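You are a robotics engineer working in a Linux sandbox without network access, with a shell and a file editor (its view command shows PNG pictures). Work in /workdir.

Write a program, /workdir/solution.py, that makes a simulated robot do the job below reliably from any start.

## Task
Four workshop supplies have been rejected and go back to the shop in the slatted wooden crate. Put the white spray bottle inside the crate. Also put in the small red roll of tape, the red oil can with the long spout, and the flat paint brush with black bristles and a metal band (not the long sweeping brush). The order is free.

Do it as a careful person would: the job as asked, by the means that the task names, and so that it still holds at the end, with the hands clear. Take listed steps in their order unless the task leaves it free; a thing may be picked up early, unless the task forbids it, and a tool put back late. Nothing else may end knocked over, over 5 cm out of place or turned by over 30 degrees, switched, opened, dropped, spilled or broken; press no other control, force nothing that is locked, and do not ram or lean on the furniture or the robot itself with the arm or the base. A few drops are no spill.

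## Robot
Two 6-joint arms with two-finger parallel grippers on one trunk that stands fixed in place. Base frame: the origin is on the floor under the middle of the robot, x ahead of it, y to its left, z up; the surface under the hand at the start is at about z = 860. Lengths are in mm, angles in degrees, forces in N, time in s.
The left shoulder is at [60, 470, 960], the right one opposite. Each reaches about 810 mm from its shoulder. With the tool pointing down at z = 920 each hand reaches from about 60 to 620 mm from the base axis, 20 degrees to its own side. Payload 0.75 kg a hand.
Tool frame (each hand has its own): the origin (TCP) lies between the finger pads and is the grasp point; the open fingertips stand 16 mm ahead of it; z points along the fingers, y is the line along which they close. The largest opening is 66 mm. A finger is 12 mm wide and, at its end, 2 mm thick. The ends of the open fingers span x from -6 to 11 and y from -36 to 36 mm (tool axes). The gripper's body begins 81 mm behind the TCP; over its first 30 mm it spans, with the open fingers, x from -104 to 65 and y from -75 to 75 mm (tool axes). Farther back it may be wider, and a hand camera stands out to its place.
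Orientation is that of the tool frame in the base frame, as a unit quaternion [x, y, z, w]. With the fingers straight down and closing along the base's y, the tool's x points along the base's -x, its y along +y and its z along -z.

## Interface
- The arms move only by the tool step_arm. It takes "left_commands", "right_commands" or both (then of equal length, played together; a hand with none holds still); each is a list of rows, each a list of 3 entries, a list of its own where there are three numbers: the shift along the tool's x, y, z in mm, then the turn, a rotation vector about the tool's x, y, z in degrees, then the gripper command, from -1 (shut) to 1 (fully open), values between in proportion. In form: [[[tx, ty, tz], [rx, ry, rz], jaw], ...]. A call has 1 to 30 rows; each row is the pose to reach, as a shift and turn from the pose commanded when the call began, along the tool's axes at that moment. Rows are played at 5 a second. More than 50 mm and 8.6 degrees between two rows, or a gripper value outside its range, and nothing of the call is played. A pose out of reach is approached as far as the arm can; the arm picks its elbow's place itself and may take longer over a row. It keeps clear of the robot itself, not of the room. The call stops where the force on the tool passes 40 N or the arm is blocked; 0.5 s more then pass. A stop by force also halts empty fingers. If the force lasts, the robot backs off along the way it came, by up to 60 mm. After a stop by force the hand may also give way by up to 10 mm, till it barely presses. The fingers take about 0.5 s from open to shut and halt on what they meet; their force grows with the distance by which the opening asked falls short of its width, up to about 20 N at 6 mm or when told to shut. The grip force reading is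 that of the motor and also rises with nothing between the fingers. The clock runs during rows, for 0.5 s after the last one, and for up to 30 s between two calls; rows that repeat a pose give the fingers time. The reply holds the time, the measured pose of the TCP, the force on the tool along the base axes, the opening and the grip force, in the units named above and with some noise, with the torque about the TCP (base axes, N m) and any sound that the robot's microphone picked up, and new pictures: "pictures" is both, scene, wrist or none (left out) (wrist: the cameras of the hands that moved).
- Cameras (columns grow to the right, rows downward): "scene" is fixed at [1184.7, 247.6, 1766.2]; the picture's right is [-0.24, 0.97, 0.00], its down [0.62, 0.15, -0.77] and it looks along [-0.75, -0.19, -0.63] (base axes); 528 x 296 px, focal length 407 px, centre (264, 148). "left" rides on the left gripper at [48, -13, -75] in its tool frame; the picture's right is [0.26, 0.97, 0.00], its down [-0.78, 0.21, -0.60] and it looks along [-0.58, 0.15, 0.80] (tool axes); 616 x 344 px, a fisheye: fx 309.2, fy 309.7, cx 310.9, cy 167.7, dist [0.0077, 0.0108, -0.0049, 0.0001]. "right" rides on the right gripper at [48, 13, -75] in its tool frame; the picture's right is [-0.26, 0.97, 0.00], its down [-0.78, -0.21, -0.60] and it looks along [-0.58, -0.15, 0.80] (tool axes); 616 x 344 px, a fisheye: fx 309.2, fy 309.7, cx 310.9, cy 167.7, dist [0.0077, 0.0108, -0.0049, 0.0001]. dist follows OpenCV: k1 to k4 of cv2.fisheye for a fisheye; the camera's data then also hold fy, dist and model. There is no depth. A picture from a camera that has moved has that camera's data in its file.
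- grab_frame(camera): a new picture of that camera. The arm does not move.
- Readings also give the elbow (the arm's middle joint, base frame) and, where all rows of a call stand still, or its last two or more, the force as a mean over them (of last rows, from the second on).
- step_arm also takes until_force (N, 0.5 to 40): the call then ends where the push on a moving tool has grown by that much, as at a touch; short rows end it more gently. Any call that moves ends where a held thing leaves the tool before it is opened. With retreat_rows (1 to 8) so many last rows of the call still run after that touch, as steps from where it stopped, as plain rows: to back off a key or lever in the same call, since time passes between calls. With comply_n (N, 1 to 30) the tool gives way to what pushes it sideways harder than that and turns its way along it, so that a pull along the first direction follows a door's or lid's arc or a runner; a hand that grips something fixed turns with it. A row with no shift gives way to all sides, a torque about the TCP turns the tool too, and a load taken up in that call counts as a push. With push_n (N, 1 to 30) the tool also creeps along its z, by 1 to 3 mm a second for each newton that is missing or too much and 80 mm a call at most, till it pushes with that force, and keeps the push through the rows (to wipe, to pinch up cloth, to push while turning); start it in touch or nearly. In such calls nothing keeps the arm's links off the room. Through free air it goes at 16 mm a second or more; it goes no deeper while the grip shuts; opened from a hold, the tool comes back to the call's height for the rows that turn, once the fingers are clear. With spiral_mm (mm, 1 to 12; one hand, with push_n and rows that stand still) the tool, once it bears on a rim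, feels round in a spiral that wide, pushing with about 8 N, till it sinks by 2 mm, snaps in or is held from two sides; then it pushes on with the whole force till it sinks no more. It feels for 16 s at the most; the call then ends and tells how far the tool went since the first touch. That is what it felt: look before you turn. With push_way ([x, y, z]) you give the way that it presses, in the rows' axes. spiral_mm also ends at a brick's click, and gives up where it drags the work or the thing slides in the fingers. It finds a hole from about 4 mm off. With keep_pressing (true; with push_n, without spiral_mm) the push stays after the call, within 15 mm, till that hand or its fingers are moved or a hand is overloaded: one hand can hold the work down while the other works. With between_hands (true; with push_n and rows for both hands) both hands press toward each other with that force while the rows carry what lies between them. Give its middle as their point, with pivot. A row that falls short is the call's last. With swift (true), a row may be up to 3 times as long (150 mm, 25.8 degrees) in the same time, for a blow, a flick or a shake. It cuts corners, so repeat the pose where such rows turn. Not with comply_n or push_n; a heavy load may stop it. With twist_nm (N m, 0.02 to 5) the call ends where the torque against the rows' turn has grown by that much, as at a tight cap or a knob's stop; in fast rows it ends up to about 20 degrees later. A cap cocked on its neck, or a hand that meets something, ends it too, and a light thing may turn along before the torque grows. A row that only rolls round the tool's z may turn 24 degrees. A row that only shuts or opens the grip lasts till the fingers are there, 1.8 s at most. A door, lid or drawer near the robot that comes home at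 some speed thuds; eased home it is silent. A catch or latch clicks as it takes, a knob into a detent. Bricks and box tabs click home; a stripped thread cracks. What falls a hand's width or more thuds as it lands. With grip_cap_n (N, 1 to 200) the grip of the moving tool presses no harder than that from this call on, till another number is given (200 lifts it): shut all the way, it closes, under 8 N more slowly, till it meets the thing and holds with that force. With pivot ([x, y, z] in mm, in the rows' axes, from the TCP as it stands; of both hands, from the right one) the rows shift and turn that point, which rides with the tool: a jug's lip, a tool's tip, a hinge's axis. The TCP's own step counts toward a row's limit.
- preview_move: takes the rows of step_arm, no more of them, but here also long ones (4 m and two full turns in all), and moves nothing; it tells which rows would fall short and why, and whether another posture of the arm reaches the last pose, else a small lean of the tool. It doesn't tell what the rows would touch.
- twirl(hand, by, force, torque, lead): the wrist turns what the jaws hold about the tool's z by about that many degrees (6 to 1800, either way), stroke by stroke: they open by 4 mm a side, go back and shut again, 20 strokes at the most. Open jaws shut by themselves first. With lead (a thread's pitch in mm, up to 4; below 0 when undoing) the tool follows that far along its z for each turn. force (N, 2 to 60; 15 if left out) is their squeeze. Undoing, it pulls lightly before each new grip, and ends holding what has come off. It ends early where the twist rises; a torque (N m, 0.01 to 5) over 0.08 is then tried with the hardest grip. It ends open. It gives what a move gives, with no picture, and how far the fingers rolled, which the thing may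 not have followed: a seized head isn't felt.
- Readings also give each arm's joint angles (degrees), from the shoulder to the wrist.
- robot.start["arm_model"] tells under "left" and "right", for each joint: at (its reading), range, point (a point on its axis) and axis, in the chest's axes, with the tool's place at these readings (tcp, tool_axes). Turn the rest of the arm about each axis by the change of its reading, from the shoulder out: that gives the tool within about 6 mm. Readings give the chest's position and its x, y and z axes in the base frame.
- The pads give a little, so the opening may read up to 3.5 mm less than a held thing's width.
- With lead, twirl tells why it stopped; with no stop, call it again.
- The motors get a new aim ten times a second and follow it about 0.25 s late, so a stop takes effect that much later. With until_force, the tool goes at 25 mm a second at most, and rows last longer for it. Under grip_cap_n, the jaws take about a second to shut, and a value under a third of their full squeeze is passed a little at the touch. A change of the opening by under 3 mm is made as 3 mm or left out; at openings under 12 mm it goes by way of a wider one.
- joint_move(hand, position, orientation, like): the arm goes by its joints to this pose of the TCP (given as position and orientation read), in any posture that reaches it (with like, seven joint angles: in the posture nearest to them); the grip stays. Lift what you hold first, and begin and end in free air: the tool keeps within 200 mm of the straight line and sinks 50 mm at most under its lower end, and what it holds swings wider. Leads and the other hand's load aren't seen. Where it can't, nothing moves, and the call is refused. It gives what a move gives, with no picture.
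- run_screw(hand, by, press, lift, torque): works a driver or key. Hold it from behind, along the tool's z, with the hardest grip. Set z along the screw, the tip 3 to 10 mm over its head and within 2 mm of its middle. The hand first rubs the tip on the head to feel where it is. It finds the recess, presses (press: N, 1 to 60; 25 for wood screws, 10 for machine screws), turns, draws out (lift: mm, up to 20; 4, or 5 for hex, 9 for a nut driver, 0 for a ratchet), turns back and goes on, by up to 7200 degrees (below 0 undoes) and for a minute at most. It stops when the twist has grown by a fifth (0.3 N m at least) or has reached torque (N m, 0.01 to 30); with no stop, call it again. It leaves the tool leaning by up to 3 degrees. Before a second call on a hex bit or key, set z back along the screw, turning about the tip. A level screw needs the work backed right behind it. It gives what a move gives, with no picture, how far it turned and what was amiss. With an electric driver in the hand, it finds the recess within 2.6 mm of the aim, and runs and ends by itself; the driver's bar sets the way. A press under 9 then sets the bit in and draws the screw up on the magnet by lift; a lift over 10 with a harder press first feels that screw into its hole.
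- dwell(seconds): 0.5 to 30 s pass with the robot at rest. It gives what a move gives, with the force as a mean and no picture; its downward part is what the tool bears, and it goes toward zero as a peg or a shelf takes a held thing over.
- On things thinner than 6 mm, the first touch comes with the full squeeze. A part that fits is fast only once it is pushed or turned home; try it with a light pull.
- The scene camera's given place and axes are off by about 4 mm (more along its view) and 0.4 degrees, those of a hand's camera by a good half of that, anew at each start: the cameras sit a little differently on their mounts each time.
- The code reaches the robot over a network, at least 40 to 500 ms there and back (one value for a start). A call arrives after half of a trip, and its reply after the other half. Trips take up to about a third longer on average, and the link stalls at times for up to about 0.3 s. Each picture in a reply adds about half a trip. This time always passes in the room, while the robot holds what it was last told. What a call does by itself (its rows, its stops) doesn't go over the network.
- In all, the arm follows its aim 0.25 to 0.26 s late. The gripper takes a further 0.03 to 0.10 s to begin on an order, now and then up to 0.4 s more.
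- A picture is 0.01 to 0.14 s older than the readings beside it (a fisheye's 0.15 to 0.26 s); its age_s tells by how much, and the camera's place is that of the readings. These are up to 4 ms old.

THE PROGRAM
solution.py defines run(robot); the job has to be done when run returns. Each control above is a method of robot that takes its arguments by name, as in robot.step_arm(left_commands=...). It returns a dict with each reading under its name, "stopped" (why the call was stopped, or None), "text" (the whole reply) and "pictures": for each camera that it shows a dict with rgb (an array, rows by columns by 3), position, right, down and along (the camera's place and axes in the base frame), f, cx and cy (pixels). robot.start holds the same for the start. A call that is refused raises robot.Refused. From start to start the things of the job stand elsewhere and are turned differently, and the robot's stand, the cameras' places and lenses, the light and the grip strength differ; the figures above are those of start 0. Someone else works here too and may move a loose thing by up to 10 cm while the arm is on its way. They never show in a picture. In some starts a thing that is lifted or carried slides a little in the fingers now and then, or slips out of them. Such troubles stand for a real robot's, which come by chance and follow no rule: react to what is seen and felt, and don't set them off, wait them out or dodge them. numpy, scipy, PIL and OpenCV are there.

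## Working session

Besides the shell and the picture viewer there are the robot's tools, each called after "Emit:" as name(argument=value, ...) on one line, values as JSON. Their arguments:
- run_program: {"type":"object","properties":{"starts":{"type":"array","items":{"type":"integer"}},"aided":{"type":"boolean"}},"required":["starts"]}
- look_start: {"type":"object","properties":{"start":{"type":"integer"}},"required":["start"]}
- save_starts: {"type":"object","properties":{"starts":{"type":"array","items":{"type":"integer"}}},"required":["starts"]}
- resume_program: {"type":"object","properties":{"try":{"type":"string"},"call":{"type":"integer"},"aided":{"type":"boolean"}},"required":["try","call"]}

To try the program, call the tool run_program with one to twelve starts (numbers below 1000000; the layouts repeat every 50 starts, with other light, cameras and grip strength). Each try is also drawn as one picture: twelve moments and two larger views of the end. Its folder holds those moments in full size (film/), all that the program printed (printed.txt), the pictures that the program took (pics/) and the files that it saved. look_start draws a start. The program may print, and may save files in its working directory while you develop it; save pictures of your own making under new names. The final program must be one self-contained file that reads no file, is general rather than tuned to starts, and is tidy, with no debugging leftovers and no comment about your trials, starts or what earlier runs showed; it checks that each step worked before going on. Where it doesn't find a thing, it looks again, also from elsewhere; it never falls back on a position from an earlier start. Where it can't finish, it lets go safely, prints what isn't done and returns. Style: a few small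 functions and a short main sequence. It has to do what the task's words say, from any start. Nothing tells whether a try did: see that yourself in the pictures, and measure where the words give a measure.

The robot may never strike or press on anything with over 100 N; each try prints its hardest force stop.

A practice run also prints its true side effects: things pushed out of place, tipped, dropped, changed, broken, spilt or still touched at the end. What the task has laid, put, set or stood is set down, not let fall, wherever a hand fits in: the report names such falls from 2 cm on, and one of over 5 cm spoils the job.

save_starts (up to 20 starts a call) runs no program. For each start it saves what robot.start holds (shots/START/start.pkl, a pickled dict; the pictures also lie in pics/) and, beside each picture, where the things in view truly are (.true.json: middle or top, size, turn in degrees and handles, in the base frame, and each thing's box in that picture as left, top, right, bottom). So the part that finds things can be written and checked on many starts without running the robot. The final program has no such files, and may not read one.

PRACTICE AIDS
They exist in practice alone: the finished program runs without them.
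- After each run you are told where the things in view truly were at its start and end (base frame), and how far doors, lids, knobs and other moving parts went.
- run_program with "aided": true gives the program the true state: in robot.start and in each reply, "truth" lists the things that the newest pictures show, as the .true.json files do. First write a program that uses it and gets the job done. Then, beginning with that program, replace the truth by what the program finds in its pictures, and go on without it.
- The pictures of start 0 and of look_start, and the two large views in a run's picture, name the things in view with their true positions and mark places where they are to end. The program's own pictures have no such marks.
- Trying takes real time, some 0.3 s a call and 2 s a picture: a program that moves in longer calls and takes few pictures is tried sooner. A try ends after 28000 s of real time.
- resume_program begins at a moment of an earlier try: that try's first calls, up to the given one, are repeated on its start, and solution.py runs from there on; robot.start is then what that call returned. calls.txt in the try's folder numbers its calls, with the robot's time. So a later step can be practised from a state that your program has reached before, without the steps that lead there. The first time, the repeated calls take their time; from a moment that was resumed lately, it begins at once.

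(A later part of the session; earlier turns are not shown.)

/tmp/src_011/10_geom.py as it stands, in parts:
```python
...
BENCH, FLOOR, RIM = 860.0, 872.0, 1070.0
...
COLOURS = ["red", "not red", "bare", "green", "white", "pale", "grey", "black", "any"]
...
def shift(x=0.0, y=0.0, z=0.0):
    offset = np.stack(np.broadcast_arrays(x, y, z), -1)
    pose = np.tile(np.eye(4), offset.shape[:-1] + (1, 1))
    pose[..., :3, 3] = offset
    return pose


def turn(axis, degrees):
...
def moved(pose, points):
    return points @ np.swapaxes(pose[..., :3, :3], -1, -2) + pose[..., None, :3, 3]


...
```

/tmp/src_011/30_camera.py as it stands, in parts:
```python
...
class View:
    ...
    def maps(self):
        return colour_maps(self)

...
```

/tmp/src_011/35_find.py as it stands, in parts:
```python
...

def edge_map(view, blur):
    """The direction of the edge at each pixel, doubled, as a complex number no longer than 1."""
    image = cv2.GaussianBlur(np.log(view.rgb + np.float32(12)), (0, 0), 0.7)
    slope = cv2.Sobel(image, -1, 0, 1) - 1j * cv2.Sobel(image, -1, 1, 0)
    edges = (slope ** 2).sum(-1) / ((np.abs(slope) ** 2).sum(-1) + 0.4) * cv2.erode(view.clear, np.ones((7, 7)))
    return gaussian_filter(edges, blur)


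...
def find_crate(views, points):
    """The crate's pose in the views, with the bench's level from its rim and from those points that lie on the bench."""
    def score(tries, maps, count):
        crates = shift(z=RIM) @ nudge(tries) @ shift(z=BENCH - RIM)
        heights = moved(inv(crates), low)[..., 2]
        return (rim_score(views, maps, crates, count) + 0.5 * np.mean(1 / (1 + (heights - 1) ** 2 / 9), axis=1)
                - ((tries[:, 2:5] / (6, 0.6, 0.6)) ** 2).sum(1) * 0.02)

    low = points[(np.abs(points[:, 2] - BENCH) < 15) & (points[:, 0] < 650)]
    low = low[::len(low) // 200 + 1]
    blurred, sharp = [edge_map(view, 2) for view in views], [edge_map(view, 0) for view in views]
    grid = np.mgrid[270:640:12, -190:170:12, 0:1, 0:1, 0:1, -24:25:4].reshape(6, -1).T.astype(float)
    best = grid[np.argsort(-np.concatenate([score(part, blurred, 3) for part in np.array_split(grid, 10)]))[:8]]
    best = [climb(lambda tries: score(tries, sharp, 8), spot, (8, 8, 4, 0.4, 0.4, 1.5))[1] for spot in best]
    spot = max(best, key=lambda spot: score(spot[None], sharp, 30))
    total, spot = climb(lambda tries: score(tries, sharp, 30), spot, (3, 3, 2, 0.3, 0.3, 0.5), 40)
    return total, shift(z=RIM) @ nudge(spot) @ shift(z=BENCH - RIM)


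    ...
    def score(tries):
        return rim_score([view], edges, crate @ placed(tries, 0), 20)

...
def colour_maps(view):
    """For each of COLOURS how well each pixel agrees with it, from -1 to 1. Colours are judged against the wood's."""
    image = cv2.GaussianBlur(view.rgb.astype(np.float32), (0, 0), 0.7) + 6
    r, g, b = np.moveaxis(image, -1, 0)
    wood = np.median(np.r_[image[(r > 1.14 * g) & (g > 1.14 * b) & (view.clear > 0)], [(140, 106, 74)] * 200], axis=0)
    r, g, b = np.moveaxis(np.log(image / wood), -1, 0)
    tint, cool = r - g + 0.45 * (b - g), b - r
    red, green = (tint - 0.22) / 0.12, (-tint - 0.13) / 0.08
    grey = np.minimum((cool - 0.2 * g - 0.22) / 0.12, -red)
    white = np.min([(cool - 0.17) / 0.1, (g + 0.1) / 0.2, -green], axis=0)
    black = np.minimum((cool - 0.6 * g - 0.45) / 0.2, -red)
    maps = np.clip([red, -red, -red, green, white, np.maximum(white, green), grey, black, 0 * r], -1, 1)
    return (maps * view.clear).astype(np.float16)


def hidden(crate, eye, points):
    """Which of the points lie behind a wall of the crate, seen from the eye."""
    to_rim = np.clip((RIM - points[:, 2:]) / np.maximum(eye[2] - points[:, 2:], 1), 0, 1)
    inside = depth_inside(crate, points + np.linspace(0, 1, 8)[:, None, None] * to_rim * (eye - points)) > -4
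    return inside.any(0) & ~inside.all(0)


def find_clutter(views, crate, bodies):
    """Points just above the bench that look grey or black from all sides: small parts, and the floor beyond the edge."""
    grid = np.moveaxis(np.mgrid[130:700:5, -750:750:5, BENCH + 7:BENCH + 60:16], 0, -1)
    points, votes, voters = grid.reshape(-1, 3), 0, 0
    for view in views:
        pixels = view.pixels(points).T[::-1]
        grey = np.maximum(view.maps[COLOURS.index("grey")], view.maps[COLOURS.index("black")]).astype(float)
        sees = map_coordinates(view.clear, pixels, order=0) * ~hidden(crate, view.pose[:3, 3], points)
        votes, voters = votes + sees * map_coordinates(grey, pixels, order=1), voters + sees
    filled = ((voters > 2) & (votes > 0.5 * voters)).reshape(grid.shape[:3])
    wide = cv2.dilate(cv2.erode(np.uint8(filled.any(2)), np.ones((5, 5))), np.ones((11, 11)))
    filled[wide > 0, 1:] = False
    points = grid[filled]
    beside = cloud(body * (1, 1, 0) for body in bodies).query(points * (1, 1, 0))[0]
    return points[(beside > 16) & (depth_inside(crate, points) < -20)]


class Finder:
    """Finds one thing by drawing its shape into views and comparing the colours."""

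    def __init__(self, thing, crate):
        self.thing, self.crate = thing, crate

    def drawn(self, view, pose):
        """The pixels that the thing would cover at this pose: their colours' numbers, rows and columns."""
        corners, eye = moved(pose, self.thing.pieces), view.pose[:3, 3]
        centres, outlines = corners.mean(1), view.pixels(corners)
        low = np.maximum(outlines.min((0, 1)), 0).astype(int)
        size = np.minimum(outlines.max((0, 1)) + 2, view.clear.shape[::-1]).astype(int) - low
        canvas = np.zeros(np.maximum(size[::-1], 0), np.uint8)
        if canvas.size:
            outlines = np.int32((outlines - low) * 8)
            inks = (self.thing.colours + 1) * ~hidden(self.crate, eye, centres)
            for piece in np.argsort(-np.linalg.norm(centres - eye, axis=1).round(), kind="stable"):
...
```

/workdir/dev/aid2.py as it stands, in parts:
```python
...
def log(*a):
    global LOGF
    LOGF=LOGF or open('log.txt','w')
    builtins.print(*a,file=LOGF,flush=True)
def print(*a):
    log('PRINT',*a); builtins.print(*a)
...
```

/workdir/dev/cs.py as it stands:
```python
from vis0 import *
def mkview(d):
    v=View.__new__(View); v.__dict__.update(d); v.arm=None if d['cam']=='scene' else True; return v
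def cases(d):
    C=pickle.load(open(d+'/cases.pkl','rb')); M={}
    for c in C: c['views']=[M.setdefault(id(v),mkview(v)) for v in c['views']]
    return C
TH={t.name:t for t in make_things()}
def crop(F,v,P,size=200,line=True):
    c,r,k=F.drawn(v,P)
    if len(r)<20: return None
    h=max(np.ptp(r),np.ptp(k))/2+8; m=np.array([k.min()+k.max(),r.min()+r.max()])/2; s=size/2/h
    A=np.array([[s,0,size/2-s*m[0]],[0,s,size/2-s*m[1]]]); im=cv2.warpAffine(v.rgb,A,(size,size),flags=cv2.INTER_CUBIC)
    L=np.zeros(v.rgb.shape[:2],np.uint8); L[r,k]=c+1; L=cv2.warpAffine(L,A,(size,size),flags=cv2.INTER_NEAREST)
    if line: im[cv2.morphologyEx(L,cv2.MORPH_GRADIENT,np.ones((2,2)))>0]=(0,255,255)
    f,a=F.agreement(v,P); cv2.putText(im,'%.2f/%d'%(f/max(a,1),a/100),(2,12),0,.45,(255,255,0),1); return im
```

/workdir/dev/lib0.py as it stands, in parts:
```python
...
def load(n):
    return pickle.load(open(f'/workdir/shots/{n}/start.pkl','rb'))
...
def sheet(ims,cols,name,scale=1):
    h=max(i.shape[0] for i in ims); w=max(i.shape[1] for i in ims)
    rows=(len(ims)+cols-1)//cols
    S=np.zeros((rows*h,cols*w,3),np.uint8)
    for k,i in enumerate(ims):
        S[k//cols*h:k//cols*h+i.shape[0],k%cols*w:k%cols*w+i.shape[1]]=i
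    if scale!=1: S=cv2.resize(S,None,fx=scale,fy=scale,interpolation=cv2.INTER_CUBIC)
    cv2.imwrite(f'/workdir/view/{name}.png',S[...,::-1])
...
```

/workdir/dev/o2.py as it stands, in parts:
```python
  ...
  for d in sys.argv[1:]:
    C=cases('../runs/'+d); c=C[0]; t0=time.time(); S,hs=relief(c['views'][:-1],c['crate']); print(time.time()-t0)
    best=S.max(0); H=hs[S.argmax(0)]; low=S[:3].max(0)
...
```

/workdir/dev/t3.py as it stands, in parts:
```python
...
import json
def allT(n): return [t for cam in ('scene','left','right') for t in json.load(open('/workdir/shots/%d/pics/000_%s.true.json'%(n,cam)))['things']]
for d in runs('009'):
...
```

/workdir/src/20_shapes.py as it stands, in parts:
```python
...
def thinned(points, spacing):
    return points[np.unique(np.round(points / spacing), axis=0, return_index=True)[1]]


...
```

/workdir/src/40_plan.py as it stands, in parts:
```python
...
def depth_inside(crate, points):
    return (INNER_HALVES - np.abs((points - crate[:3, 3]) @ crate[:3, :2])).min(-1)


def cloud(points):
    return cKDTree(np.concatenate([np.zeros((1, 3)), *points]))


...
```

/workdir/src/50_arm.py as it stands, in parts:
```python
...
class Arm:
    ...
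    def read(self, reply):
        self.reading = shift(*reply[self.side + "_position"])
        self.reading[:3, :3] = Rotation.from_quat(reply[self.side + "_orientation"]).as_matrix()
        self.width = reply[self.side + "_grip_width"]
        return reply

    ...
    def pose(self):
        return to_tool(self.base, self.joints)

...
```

View /workdir/view/a.png

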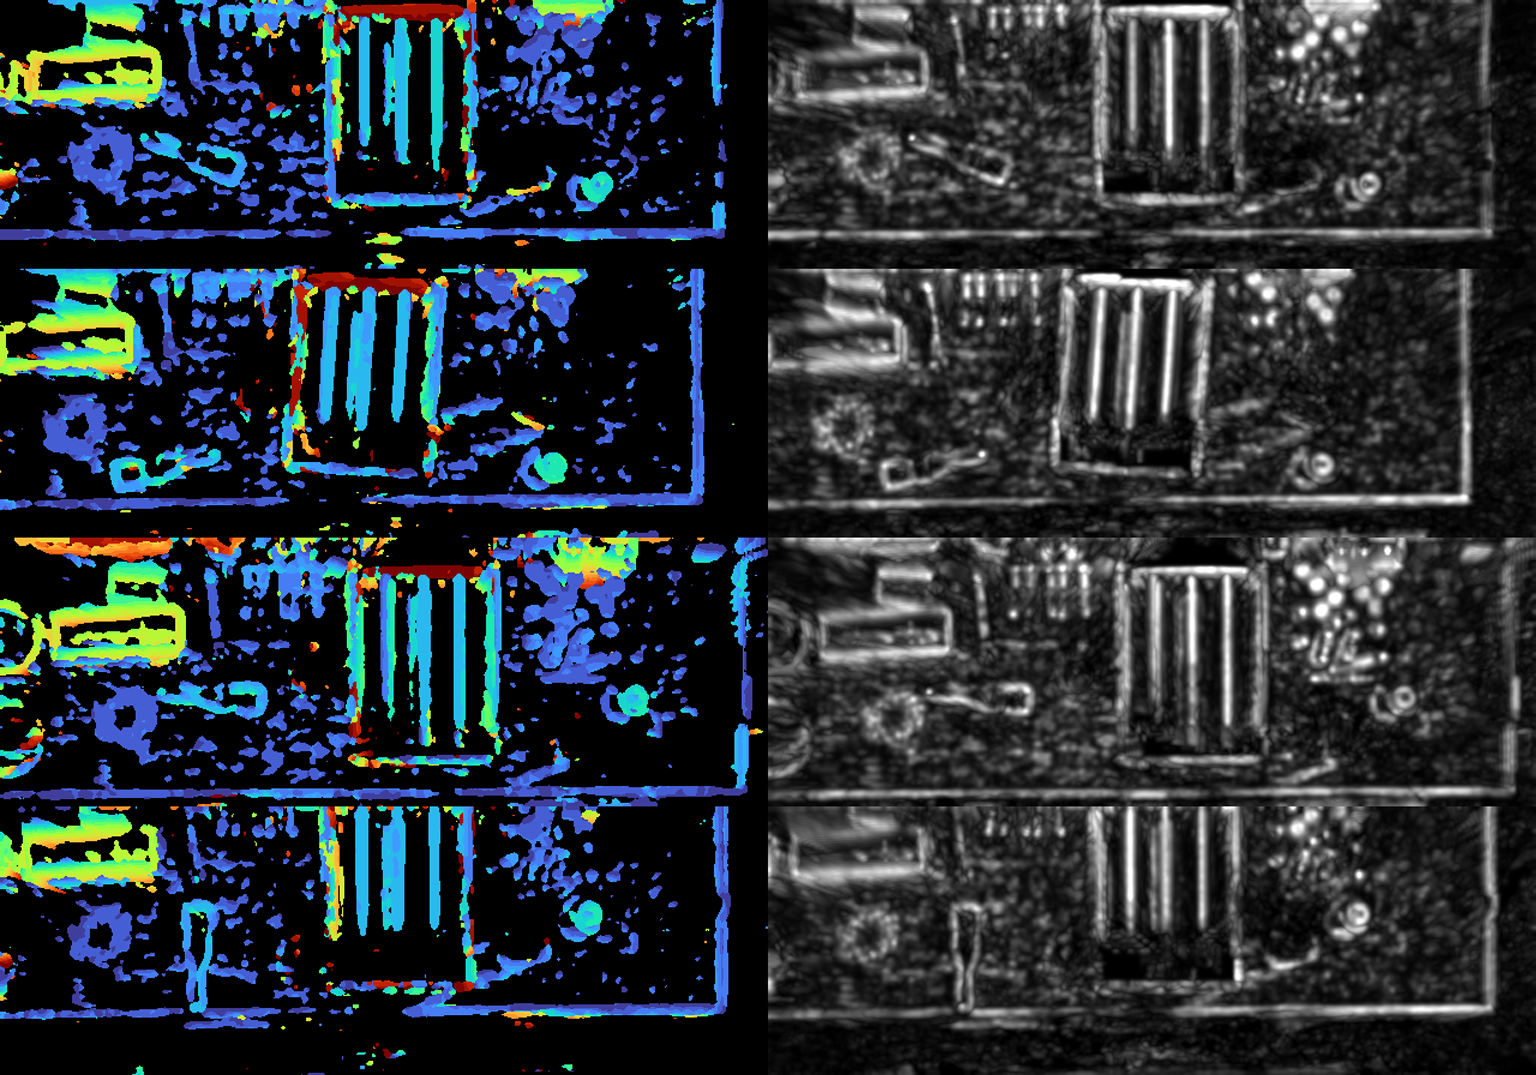

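```bash
cd /workdir && python - <<'E'
s=open('src/35_find.py').read()
old=s[s.index('def hidden('):s.index('class Finder')]
new='''def hidden(crate, eye, points):
    """Which of the points lie behind a wall of the crate, seen from the eye."""
    to_rim = np.clip((RIM - points[..., 2:]) / np.maximum(eye[2] - points[..., 2:], 1), 0, 1)
    inside = depth_inside(crate, np.linspace(points, points + to_rim * (eye - points), 8)) > -4
    return inside.any(0) & ~inside.all(0)


def find_dark(views, crate):
    """Points just above the bench that look grey or black from all sides: small parts, and the floor beyond the edge."""
    grid = np.moveaxis(np.mgrid[130:700:5, -750:750:5, BENCH + 7:BENCH + 60:16], 0, -1)
    votes = voters = 0
    for view in views:
        pixels = np.moveaxis(view.pixels(grid), -1, 0)[::-1]
        grey = np.maximum(view.maps[COLOURS.index("grey")], view.maps[COLOURS.index("black")]).astype(float)
        sees = map_coordinates(view.clear, pixels, order=0) * ~hidden(crate, view.pose[:3, 3], grid)
        votes, voters = votes + sees * map_coordinates(grey, pixels, order=1), voters + sees
    filled = (voters > 2) & (votes > 0.5 * voters)
    wide = cv2.dilate(cv2.erode(np.uint8(filled.any(2)), np.ones((5, 5))), np.ones((11, 11)))
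    filled[wide > 0, 1:] = False
    return grid[filled]


def likeness(views, crate, level):
    """How well the views' patterns agree on a level grid of points, made four times as fine."""
    total = squares = voters = 0
    for view in views:
        pixels = finer(view.pixels(level))
        sees = cv2.remap(view.clear, pixels, None, cv2.INTER_NEAREST) * finer(~hidden(crate, view.pose[:3, 3], level)).round()
        pattern = np.log(cv2.remap(view.rgb, pixels, None, cv2.INTER_LINEAR).sum(-1, np.float32) + 36)
        pattern -= blurred(pattern, 2)
        pattern *= sees / np.sqrt(blurred(pattern ** 2, 2.5) + 4e-4)
        total, squares, voters = total + pattern, squares + pattern ** 2, voters + sees
    return blurred(total ** 2 - squares, 2) / (blurred(voters ** 2 - voters, 2) + 3)


def finer(image):
    return cv2.resize(np.float32(image), None, fx=4, fy=4)


def blurred(image, spread):
    return cv2.GaussianBlur(image, (0, 0), spread)


def find_raised(views, crate):
    """Points on top of broad things of any colour: the views agree there, and not on the bench below."""
    levels = np.mgrid[180:740:10, -800:800:10, BENCH - 3:BENCH + 80:4].transpose(3, 1, 2, 0)
    scores = np.array([likeness(views, crate, level) for level in levels])
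    tops = np.dstack([finer(levels[0, ..., :2]), levels[scores.argmax(0), 0, 0, 2]])
    found = (scores.max(0) > np.maximum(scores[:5].max(0) + 0.08, 0.25)) & (depth_inside(crate, tops) < -30)
    _, labels, stats, _ = cv2.connectedComponentsWithStats(np.uint8(found))
    return thinned(tops[(stats[labels, cv2.CC_STAT_AREA] > 200) & (cv2.erode(np.uint8(found), np.ones((4, 4))) > 0)], 5)


def find_clutter(views, crate, bodies):
    """Points of whatever else lies on the bench."""
    points = np.r_[find_dark(views, crate), find_raised(views, crate)]
    beside = cloud(body * (1, 1, 0) for body in bodies).query(points * (1, 1, 0))[0]
    return points[(beside > 16) & (depth_inside(crate, points) < -20)]


'''
s=s.replace(old,new)
s=s.replace('''    blurred, sharp = [edge_map(view, 2) for view in views], [edge_map(view, 0) for view in views]''','''    soft, sharp = [edge_map(view, 2) for view in views], [edge_map(view, 0) for view in views]''').replace("score(part, blurred, 3)","score(part, soft, 3)")
s=s.replace("cv2.GaussianBlur(np.log(view.rgb + np.float32(12)), (0, 0), 0.7)","blurred(np.log(view.rgb + np.float32(12)), 0.7)").replace("cv2.GaussianBlur(view.rgb.astype(np.float32), (0, 0), 0.7)","blurred(np.float32(view.rgb), 0.7)")
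b='''def blurred(image, spread):
    return cv2.GaussianBlur(image, (0, 0), spread)


'''
f='''def finer(image):
    return cv2.resize(np.float32(image), None, fx=4, fy=4)


'''
s=s.replace(b,'').replace(f,'').replace('def edge_map(',b+'def edge_map(').replace('def likeness(',f+'def likeness(')
open('src/35_find.py','w').write(s)
E
cat > dev/o3.py <<'E'
from cs import *
import json
ims=[]
def allT(n): return [t for cam in ('scene','left','right') for t in json.load(open('/workdir/shots/%d/pics/000_%s.true.json'%(n,cam)))['things']]
for d in sys.argv[1:]:
    c=cases('../runs/'+d)[0]; n=int(d.split('start')[-1]); crate=c['crate']; t0=time.time()
    X=find_clutter(c['views'][:-1],crate,[moved(P,TH[k].solid) for k,P in c['true'].items()]); print(d,len(X),'%.1fs'%(time.time()-t0))
    im=np.full((300,800,3),255,np.uint8); f=lambda p:(int((800-p[1])/2),int((740-p[0])/2))
    for k,P in c['true'].items():
        for p in moved(P,TH[k].solid): cv2.circle(im,f(p),0,(0,180,0))
    for p in X[np.argsort(X[:,2])]: cv2.circle(im,f(p),1,(0,0,255) if p[2]<870 else (255,160,0) if p[2]<890 else (255,0,0) if p[2]<910 else (255,0,255),-1)
    for t in allT(n):
        if t['name'] in ('pine test block',): cv2.polylines(im,[np.array([f(p) for p in moved(shift(*t['centre'])@turn('z',t['yaw']),np.array([(1,1,0),(1,-1,0),(-1,-1,0),(-1,1,0)])*np.array(t['size'])/2)])],True,(0,0,0))
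    cv2.polylines(im,[np.array([f(p) for p in moved(crate,np.array([(200,150,0),(200,-150,0),(-200,-150,0),(-200,150,0)]))])],True,(120,80,0)); cv2.putText(im,d,(2,290),0,.5,(0,0,0)); ims.append(im)
sheet(ims,2,'a')
E
cd dev; ls ../runs/*/cases.pkl; OMP_NUM_THREADS=1 python o3.py $(cd ../runs; ls -d 01[13]*/cases.pkl | cut -d/ -f1 | head -8)
```

```text
../runs/010_start11/cases.pkl
../runs/010_start25/cases.pkl
../runs/013_start0/cases.pkl
../runs/013_start12/cases.pkl
../runs/013_start22/cases.pkl
../runs/013_start26/cases.pkl
../runs/013_start34/cases.pkl
../runs/013_start5/cases.pkl
013_start0 9340 6.6s
013_start12 10035 6.9s
013_start22 9099 6.2s
013_start26 7035 7.2s
013_start34 11656 7.3s
013_start5 9322 6.9s
```

View /workdir/view/a.png

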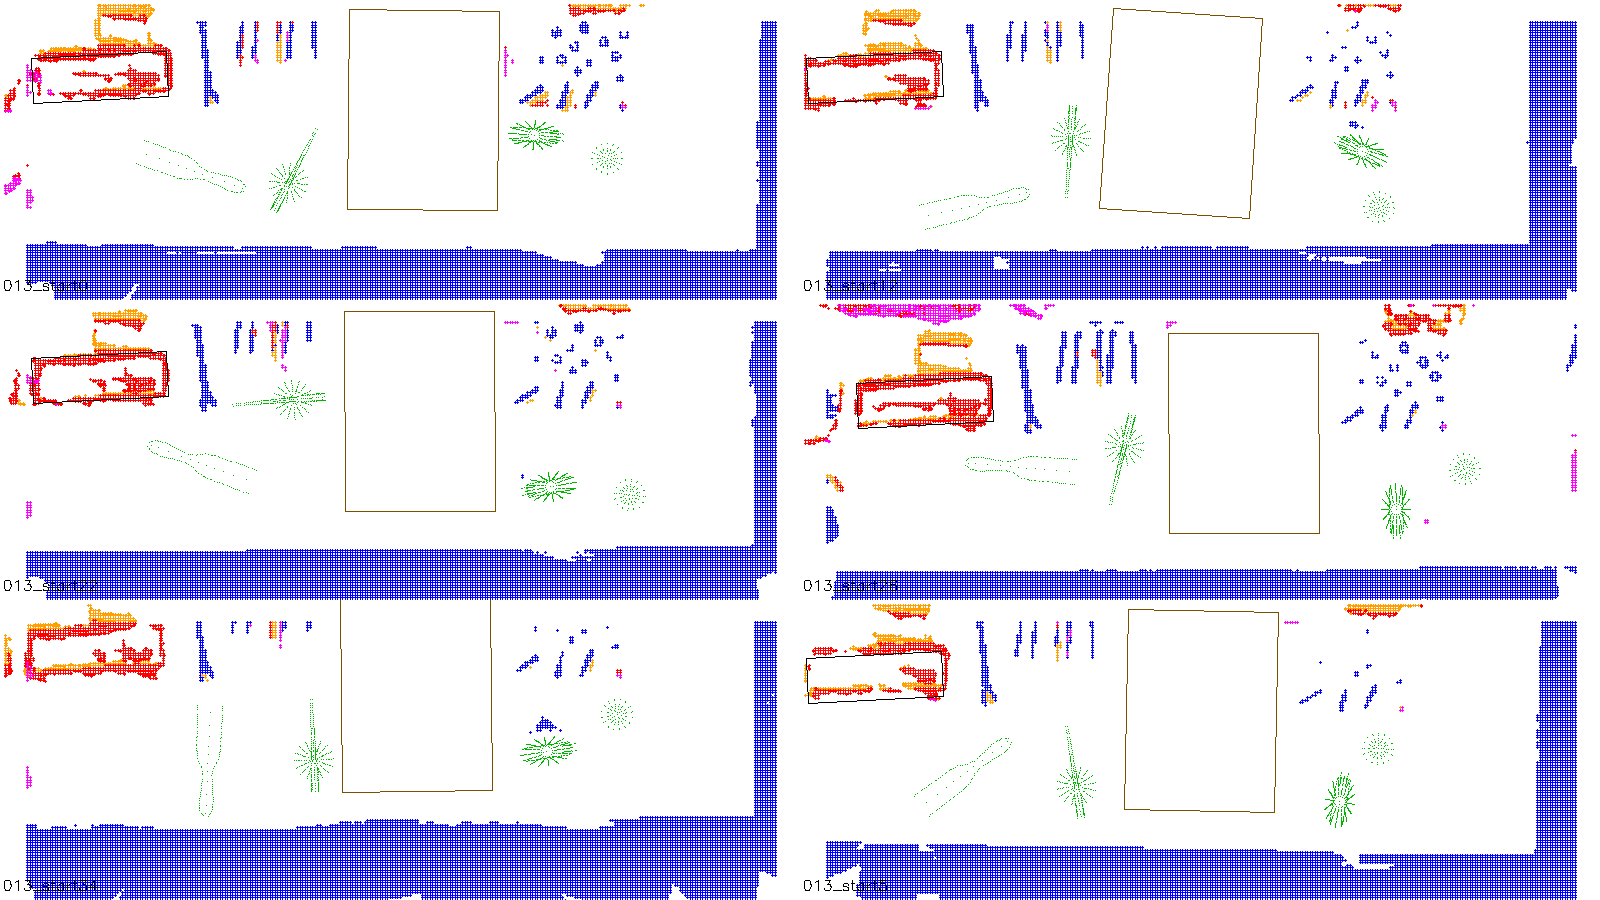

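```bash
cd /workdir && ls -la . src dev runs | head -120 && wc -l src/*.py && cat dev/mk.sh
```

```text
.:
total 92
drwxr-xr-x  9 agent agent  4096 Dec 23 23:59 .
drwxr-xr-x 22 root  root   4096 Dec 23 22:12 ..
drwxr-xr-x  2 agent agent  4096 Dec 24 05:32 dev
drwxr-xr-x  2 agent agent  4096 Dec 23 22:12 pics
drwxr-xr-x 40 agent agent  4096 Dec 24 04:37 runs
drwxr-xr-x 42 agent agent  4096 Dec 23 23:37 shots
-rw-r--r--  1 agent agent 53735 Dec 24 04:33 solution.py
drwxr-xr-x  2 agent agent  4096 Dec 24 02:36 src
drwxr-xr-x  3 agent agent  4096 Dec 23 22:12 start0
drwxr-xr-x  2 agent agent  4096 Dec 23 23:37 view

dev:
total 276
drwxr-xr-x 2 agent agent 4096 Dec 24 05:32 .
drwxr-xr-x 9 agent agent 4096 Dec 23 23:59 ..
-rw-r--r-- 1 agent agent 1478 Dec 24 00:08 aid.py
-rw-r--r-- 1 agent agent 3365 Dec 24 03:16 aid2.py
-rw-r--r-- 1 agent agent 1243 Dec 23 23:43 an1.py
-rw-r--r-- 1 agent agent 1800 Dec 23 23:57 an2.py
-rw-r--r-- 1 agent agent 4610 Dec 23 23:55 ba.py
-rw-r--r-- 1 agent agent 3525 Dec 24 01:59 ba2.py
-rw-r--r-- 1 agent agent 1865 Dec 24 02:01 ba3.py
-rw-r--r-- 1 agent agent 2760 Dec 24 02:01 ba4.py
-rw-r--r-- 1 agent agent 1956 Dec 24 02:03 ba5.py
-rw-r--r-- 1 agent agent 1686 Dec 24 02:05 ba6.py
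-rw-r--r-- 1 agent agent  758 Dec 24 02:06 ba7.py
-rw-r--r-- 1 agent agent 2324 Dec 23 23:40 base0.py
-rw-r--r-- 1 agent agent  939 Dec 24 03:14 cs.py
-rw-r--r-- 1 agent agent 1441 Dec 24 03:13 ds.py
-rw-r--r-- 1 agent agent 1854 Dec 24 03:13 ds2.py
-rw-r--r-- 1 agent agent 1265 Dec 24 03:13 ds3.py
-rw-r--r-- 1 agent agent  975 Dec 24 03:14 ds4.py
-rw-r--r-- 1 agent agent 1838 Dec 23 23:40 e1.py
-rw-r--r-- 1 agent agent 1041 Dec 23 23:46 e2.py
-rw-r--r-- 1 agent agent 1850 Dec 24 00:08 e3.py
-rw-r--r-- 1 agent agent 3390 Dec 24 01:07 e4.py
-rw-r--r-- 1 agent agent  941 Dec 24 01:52 e5.py
-rw-r--r-- 1 agent agent  500 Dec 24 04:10 e6.py
-rw-r--r-- 1 agent agent 1237 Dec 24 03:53 f1.py
-rw-r--r-- 1 agent agent 1361 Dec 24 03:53 f2.py
-rw-r--r-- 1 agent agent 1221 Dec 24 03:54 f3.py
-rw-r--r-- 1 agent agent  934 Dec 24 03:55 f4.py
-rw-r--r-- 1 agent agent 1388 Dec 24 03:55 f5.py
-rw-r--r-- 1 agent agent  811 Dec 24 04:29 f6.py
-rw-r--r-- 1 agent agent 1166 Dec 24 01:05 fm.py
-rw-r--r-- 1 agent agent 1355 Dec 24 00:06 fr.py
-rw-r--r-- 1 agent agent 2227 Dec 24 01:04 fr2.py
-rw-r--r-- 1 agent agent 2881 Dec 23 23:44 kin0.py
-rw-r--r-- 1 agent agent 3568 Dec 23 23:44 lib0.py
-rwxr-xr-x 1 agent agent  342 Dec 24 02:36 mk.sh
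-rw-r--r-- 1 agent agent 3041 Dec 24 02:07 new35.py
-rw-r--r-- 1 agent agent  863 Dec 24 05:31 o1.py
-rw-r--r-- 1 agent agent 1442 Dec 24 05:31 o2.py
-rw-r--r-- 1 agent agent 1244 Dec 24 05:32 o3.py
-rw-r--r-- 1 agent agent  993 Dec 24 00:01 plan1.py
-rw-r--r-- 1 agent agent  827 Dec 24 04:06 plan10.py
-rw-r--r-- 1 agent agent 1251 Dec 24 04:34 plan11.py
-rw-r--r-- 1 agent agent  966 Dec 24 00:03 plan2.py
-rw-r--r-- 1 agent agent 1164 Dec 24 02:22 plan3.py
-rw-r--r-- 1 agent agent  637 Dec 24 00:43 plan4.py
-rw-r--r-- 1 agent agent 1016 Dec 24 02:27 plan5.py
-rw-r--r-- 1 agent agent 1070 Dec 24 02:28 plan6.py
-rw-r--r-- 1 agent agent 1035 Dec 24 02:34 plan7.py
-rw-r--r-- 1 agent agent 2139 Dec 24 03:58 plan8.py
-rw-r--r-- 1 agent agent 1146 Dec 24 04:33 plan9.py
-rwxr-xr-x 1 agent agent  195 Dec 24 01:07 rep.sh
-rw-r--r-- 1 agent agent 1587 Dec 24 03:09 replay.py
-rw-r--r-- 1 agent agent  382 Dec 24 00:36 sh.py
-rw-r--r-- 1 agent agent 1159 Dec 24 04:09 stops.py
-rw-r--r-- 1 agent agent 1324 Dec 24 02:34 t1.py
-rw-r--r-- 1 agent agent  697 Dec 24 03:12 t2.py
-rw-r--r-- 1 agent agent 1656 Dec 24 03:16 t3.py
-rw-r--r-- 1 agent agent  351 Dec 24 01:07 tour.py
-rw-r--r-- 1 agent agent  659 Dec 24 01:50 tour2.py
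-rw-r--r-- 1 agent agent 1992 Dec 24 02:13 tour3.py
-rw-r--r-- 1 agent agent 2028 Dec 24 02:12 vis0.py
-rw-r--r-- 1 agent agent  640 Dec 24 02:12 vis1.py
-rw-r--r-- 1 agent agent  725 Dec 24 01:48 vis2.py
-rw-r--r-- 1 agent agent  202 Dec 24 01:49 vis3.py
-rw-r--r-- 1 agent agent 1209 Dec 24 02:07 vis4.py
-rw-r--r-- 1 agent agent  964 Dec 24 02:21 vis5.py

runs:
total 160
drwxr-xr-x 40 agent agent 4096 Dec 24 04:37 .
drwxr-xr-x  9 agent agent 4096 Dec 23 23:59 ..
drwxr-xr-x  4 agent agent 4096 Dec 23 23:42 003_start0
drwxr-xr-x  4 agent agent 4096 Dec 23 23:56 004_start0
drwxr-xr-x  4 agent agent 4096 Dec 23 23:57 004_start1
drwxr-xr-x  4 agent agent 4096 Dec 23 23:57 004_start12
drwxr-xr-x  4 agent agent 4096 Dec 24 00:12 005_start0
drwxr-xr-x  4 agent agent 4096 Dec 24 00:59 006_start1
drwxr-xr-x  4 agent agent 4096 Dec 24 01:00 006_start13
drwxr-xr-x  4 agent agent 4096 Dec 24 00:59 006_start19
drwxr-xr-x  4 agent agent 4096 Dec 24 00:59 006_start2
drwxr-xr-x  4 agent agent 4096 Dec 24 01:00 006_start5
drwxr-xr-x  4 agent agent 4096 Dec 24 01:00 006_start8
drwxr-xr-x  4 agent agent 4096 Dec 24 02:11 007_start10
drwxr-xr-x  4 agent agent 4096 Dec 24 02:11 007_start11
drwxr-xr-x  4 agent agent 4096 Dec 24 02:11 007_start17
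drwxr-xr-x  4 agent agent 4096 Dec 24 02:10 007_start3
drwxr-xr-x  4 agent agent 4096 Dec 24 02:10 007_start4
drwxr-xr-x  4 agent agent 4096 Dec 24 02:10 007_start6
drwxr-xr-x  4 agent agent 4096 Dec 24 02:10 007_start7
drwxr-xr-x  4 agent agent 4096 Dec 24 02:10 007_start9
drwxr-xr-x  4 agent agent 4096 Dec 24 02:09 009_start17
drwxr-xr-x  4 agent agent 4096 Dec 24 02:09 009_start3
drwxr-xr-x  4 agent agent 4096 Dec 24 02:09 009_start6
drwxr-xr-x  4 agent agent 4096 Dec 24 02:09 009_start9
drwxr-xr-x  4 agent agent 4096 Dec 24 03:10 010_start11
drwxr-xr-x  4 agent agent 4096 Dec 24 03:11 010_start25
drwxr-xr-x  4 agent agent 4096 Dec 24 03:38 011_start0
drwxr-xr-x  4 agent agent 4096 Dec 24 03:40 011_start12
drwxr-xr-x  4 agent agent 4096 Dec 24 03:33 011_start14
drwxr-xr-x  4 agent agent 4096 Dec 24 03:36 011_start17
drwxr-xr-x  4 agent agent 4096 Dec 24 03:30 011_start27
drwxr-xr-x  4 agent agent 4096 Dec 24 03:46 011_start34
drwxr-xr-x  3 agent agent 4096 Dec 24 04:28 012_start12
   73 src/10_geom.py
   69 src/20_shapes.py
   95 src/30_camera.py
  207 src/35_find.py
  219 src/40_plan.py
  110 src/50_arm.py
  232 src/60_job.py
 1005 total
#!/bin/bash
# mk.sh        -> logging build;  mk.sh final -> clean build
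cd /workdir
if [ "$1" = final ]; then cat src/[1-6]*.py | grep -v '# DEV$' > solution.py; else cat src/[1-6]*.py dev/aid2.py "$@" > solution.py; fi
python -m pyflakes solution.py 2>/dev/null | head; python -c "import ast;ast.parse(open('/workdir/solution.py').read())"
```

```bash
cd /workdir && cat src/10_geom.py src/20_shapes.py src/30_camera.py
```

```text
from collections import namedtuple
from contextlib import suppress
from functools import cached_property

import cv2
import numpy as np
from scipy.linalg import block_diag
from scipy.ndimage import gaussian_filter, map_coordinates
from scipy.optimize import differential_evolution, least_squares, minimize
from scipy.spatial import cKDTree
from scipy.spatial.transform import Rotation

BENCH, FLOOR, RIM = 860.0, 872.0, 1070.0
UPPER_ARM, FOREARM, HAND = 305.9, 300.0, 200.0
SHOULDERS = {"left": (60.0, 470.0, 960.0), "right": (60.0, -470.0, 960.0)}
COLOURS = ["red", "not red", "bare", "green", "white", "pale", "grey", "black", "any"]
COLOUR_WEIGHTS = np.array([1, 0.5, 0.5, 3, 0.5, 0.15, 0.7, 0.5, 0])
inv = np.linalg.inv


def shift(x=0.0, y=0.0, z=0.0):
    offset = np.stack(np.broadcast_arrays(x, y, z), -1)
    pose = np.tile(np.eye(4), offset.shape[:-1] + (1, 1))
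    pose[..., :3, 3] = offset
    return pose


def turn(axis, degrees):
    i, j = {"x": (1, 2), "y": (2, 0), "z": (0, 1)}[axis]
    angle = np.radians(degrees)
    pose = np.tile(np.eye(4), np.shape(angle) + (1, 1))
    pose[..., i, i] = pose[..., j, j] = np.cos(angle)
    pose[..., j, i], pose[..., i, j] = np.sin(angle), -np.sin(angle)
    return pose


def moved(pose, points):
    return points @ np.swapaxes(pose[..., :3, :3], -1, -2) + pose[..., None, :3, 3]


def apart(first, second):
    """The level distance between two points."""
    return np.hypot(first[0] - second[0], first[1] - second[1])


def nudge(values):
    """Poses from rows of a shift and a rotation vector in degrees."""
    pose = shift(values[..., 0], values[..., 1], values[..., 2])
    pose[..., :3, :3] = Rotation.from_rotvec(values[..., 3:], degrees=True).as_matrix()
    return pose


def to_forearm(base, waist, shoulder, elbow):
    return base @ turn("z", waist) @ turn("y", shoulder) @ shift(z=UPPER_ARM) @ turn("y", elbow)


def to_tool(base, joints):
    waist, shoulder, elbow, twist, bend, roll = np.moveaxis(joints, -1, 0)
    wrist = to_forearm(base, waist, shoulder, elbow) @ shift(z=FOREARM)
    return wrist @ turn("z", twist) @ turn("y", bend) @ turn("z", roll) @ shift(z=HAND)


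def to_joints(base, tool):
    """Joint angles for a tool pose. A pose out of reach gives a negative elbow angle."""
    x, y, z = np.moveaxis((tool[..., :3, 3] - HAND * tool[..., :3, 2] - base[:3, 3]) @ base[:3, :3], -1, 0)
    cosine = (x * x + y * y + z * z - UPPER_ARM ** 2 - FOREARM ** 2) / (2 * UPPER_ARM * FOREARM)
    elbow = np.arccos(np.clip(cosine, -1, 1)) - np.maximum(cosine - 1, 0)
    shoulder = np.arctan2(np.hypot(x, y), z) - np.arctan2(FOREARM * np.sin(elbow), UPPER_ARM + FOREARM * np.cos(elbow))
    arm = np.degrees([np.arctan2(y, x), shoulder, elbow])
    m = np.swapaxes(to_forearm(base, *arm)[..., :3, :3], -1, -2) @ tool[..., :3, :3]
    wrist = np.degrees([np.arctan2(m[..., 1, 2], m[..., 0, 2]), np.arccos(np.clip(m[..., 2, 2], -1, 1)),
                        np.arctan2(m[..., 2, 1], -m[..., 2, 0])])
    return np.stack([*arm, *wrist], -1)


Grip = namedtuple("Grip", "point width opening facings leans spin penalty", defaults=[0, 0])


def lathe(colour, *levels):
    """Pieces between rings, each ring given as height, half length and half width."""
    angles = np.linspace(0, 2 * np.pi, 16, endpoint=False)
    rings = [np.c_[a * np.cos(angles), b * np.sin(angles), np.full(16, z)] for z, a, b in levels]
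    return [(colour, low, high) for low, high in zip(rings, rings[1:])]


def strip(colour, *sections):
    """Pieces between upright rectangles, each given as x and z of two ends and a half width."""
    frames = [np.array([(x0, -w, z0), (x0, w, z0), (x1, w, z1), (x1, -w, z1)], float) for x0, z0, x1, z1, w in sections]
    return [(colour, first, second) for first, second in zip(frames, frames[1:])]


class Thing:
    """A thing to fetch: its shape about its foot, how it may be gripped, and where it is now."""

    def __init__(self, name, pieces, mark, grips, tilt=0, upright=False):
        self.name, self.mark, self.grips, self.tilt, self.upright = name, COLOURS.index(mark), grips, tilt, upright
        self.round = grips[0].spin == 180
        self.colours = np.array([COLOURS.index(colour) for colour, _, _ in pieces])
        self.pieces = np.array([np.resize(np.r_[first, second], (32, 3)) for _, first, second in pieces])
        low, high = np.concatenate([ends for colour, *ends in pieces if colour != "bare"], axis=1)
        self.solid = thinned(np.concatenate([*np.linspace(low, high, 7), self.pieces.mean(1)]), 5)
        self.points = thinned(np.r_[low, high], 14)
        marked = self.pieces[self.colours == self.mark]
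        self.middle = np.append(np.average(marked.mean(1), 0, np.ptp(marked, axis=1).prod(1)), 1)
        self.pose, self.seen, self.packed, self.tries, self.skew = None, False, False, 0, np.eye(4)

    def body(self):
        return moved(self.pose, self.solid)


def thinned(points, spacing):
    return points[np.unique(np.round(points / spacing), axis=0, return_index=True)[1]]


def make_things():
    tape = (lathe("bare", (0, 39, 39), (0, 31, 31)) + lathe("red", (0, 31, 31), (19, 31, 31), (19, 20, 20))
            + lathe("not red", (19, 20, 20), (19, 0, 0)))
    brush = (strip("red", (-110, 4, -110, 13, 5), (-100, 3, -100, 14, 12), (-80, 3, -80, 14, 14), (-55, 3, -55, 14, 11),
                   (-28, 3, -28, 14, 9), (-14, 3, -14, 14, 12), (4, 2, 4, 15, 21), (20, 2, 20, 15, 23))
             + strip("grey", (20, 0, 20, 17, 24), (39, 0, 39, 17, 24), (58, 0, 58, 17, 24))
             + strip("black", (58, 1, 58, 16, 24), (84, 2, 84, 15, 25), (110, 4, 110, 13, 25)))
    can = (lathe("red", (0, 39, 39), (33, 39, 39), (66, 39, 39), (92, 18, 18))
           + lathe("not red", (92, 19.5, 19.5), (108, 19.5, 19.5), (109, 8, 8), (128, 8, 8))
           + strip("any", (-4, 128, 4, 128, 4), (-12, 147, -5, 151, 4), (-28, 165, -24, 171, 4), (-52, 177, -50, 183, 3),
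                   (-75, 181, -75, 186, 3), (-98, 181, -98, 185, 2), (-121, 181, -121, 184, 2))
           + strip("red", (19, 102, 19, 105, 7), (52, 97, 54, 100, 7), (61, 88, 64, 89, 7), (61, 60, 64, 60, 7),
                   (61, 33, 64, 31, 7), (39, 24, 39, 21, 7))
           + strip("grey", (8, 123, 8, 125, 6), (34, 126, 34, 128, 6), (59, 115, 60, 117, 6)))
    bottle = (lathe("pale", (0, 52, 29), (35, 52, 29), (70, 52, 29), (105, 52, 29))
              + lathe("white", (105, 52, 29), (128, 41, 25), (150, 28, 20), (174, 15, 15), (202, 15, 15))
              + lathe("green", (202, 16.5, 16.5), (224, 16.5, 16.5), (225, 11, 11), (235, 11, 11))
              + strip("white", (-45, 247, -44, 270, 13), (-12, 236, -10, 268, 13), (20, 234, 27, 265, 13),
                      (36, 223, 37, 254, 13), (43, 223, 44, 228, 13))
              + strip("green", (-59, 251, -59, 266, 7), (-45, 251, -45, 266, 7))
              + strip("green", (-40, 245, -32, 243, 6), (-49, 218, -43, 218, 6), (-47, 198, -41, 198, 6)))
    return [Thing("paint brush", brush, "red", [Grip((-34, 0, 14), 22, 48, (0, 180), (0, 30)),
                                                Grip((-82, 0, 14), 29, 54, (0, 180), (0, 30), 0, 0.05)], tilt=8),
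            Thing("roll of tape", tape, "red", [Grip((0, 24, 15), 14, 40, (0, 180), (0, 25), 180)]),
            Thing("oil can", can, "red", [Grip((0, 0, 103), 39, 66, (180,), (12, 20), 30),
                                          Grip((0, 0, 103), 39, 66, (180,), (20, 45), 13),
                                          Grip((-5, 0, 140), 8, 40, (180,), (-20, 45), 0, 0.15)], upright=True),
            Thing("spray bottle", bottle, "green", [Grip((0, 0, 246), 26, 66, (0, 180), (45, 60))], upright=True)]


FINGER_OUTLINES = [[(0, 96), (226, 68), (228, 104), (116, 344), (0, 344)],
                   [(408, 112), (560, 210), (622, 220), (622, 344), (414, 344), (388, 145)]]


def camera_pose(picture):
    pose = shift(*picture["position"])
    pose[:3, :3] = Rotation.from_matrix(np.c_[picture["right"], picture["down"], picture["along"]]).as_matrix()
    return pose


class View:
    """A picture and where it was taken from: by an arm's hand camera with the fingers open, or by the scene camera."""

    def __init__(self, picture, arm=None):
        self.rgb, self.arm, self.pose = np.ascontiguousarray(picture["rgb"], np.uint8), arm, camera_pose(picture)
        self.focal = np.array([picture["f"], picture.get("fy", picture["f"])])
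        self.centre = np.array([picture["cx"], picture["cy"]])
        self.angles = np.linspace(0, np.pi if arm else 1.4, 1000)
        self.radii = np.tan(self.angles)
        self.clear = np.ones(self.rgb.shape[:2], np.uint8)
        if arm:
            self.radii = self.angles * np.polyval([*picture["dist"][::-1], 1], np.minimum(self.angles, 1.3) ** 2)
            self.joints = to_joints(arm.stand, self.pose @ inv(arm.mount))
            self.place()
            for outline in FINGER_OUTLINES:
                cv2.fillPoly(self.clear, [np.array([(u if arm.side == "left" else 621 - u, v) for u, v in outline])], 0)

    def place(self):
        """Takes the camera's pose from the arm's present calibration."""
        self.pose = self.arm.camera(self.joints)

    @cached_property
    def maps(self):
        return colour_maps(self)

    def pixels(self, points):
        local = (points - self.pose[:3, 3]) @ self.pose[:3, :3]
        across = np.hypot(local[..., 0], local[..., 1]) + 1e-9
        radius = np.interp(np.arctan2(across, local[..., 2]), self.angles, self.radii)
        return self.centre + self.focal * local[..., :2] * (radius / across)[..., None]

    def rays(self, pixels):
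        """Unit directions in the camera's own axes."""
        flat = (pixels - self.centre) / self.focal
        radius = np.linalg.norm(flat, axis=-1, keepdims=True) + 1e-9
        angle = np.interp(radius, self.radii, self.angles)
        return np.concatenate([flat / radius * np.sin(angle), np.cos(angle)], -1)


def features(view):
    grey = cv2.resize(cv2.cvtColor(view.rgb, cv2.COLOR_RGB2GRAY), None, fx=2, fy=2, interpolation=cv2.INTER_CUBIC)
    mask = cv2.erode(cv2.resize(view.clear, None, fx=2, fy=2), np.ones((13, 13)))
    keys, marks = cv2.SIFT_create(1500, contrastThreshold=0.012).detectAndCompute(grey, mask)
    return view.rays(np.array([key.pt for key in keys]) / 2 - 0.25), np.sqrt(marks / marks.sum(1, keepdims=True))


def matches(views):
    """For each feature seen twice: the two views' numbers and its ray in each."""
    found, numbers, rays = [features(view) for view in views], [], []
    for i, j in zip(*np.triu_indices(len(views), 1)):
        unlike = np.sqrt(np.maximum(2 - 2 * found[i][1] @ found[j][1].T, 0))
        best, (nearest, second) = unlike.argmin(1), np.partition(unlike, 1, axis=1)[:, :2].T
        sure = (nearest < 0.78 * second) & (unlike.argmin(0)[best] == np.arange(len(best)))
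        numbers += [(i, j)] * sure.sum()
        rays.append(np.stack([found[i][0][sure], found[j][0][best[sure]]], 1))
    return np.array(numbers), np.concatenate(rays)


def calibrate(arm, views):
    """Finds the arm's joint offsets and its camera's seat so that the views agree. Gives the points that they agree on."""
    numbers, rays = matches(views)
    joints = np.array([view.joints for view in views])

    def sightlines(guess):
        arm.offsets, arm.seat = guess[:6] * (0, 0.5, 0.5, 2.5, 2.5, 2.5), nudge(guess[6:] * (1.5, 1.5, 3, 0.25, 0.25, 0.25))
        poses = arm.camera(joints)[numbers]
        return *np.einsum("nkij,nkj->kni", poses[..., :3, :3], rays), poses[:, 0, :3, 3], poses[:, 1, :3, 3] - poses[:, 0, :3, 3]

    def misfits(guess):
        first, second, _, between = sightlines(guess)
        normal = np.cross(between, first + second)
        return views[0].focal[0] * ((first - second) * normal).sum(1) / np.linalg.norm(normal, axis=1)

    guess = np.zeros(12)
    for scale in (20, 12, 8, 5, 3, 2, 1.5, 1, 0.7, 0.7, 0.5, 0.5):
        weights = 0.5 / scale / (1 + (misfits(guess) / scale) ** 2)
        guess = least_squares(lambda v: np.r_[misfits(v) * weights, v], guess, max_nfev=3).x
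    first, second, eyes, between = sightlines(guess)
    for view in views:
        view.place()
    normal = np.cross(first, second)
    points = eyes + first * ((np.cross(between, second) * normal).sum(1) / (normal * normal).sum(1))[:, None]
    return points[(np.abs(misfits(guess)) < 0.7) & (np.linalg.norm(normal, axis=1) > 0.25)]
```

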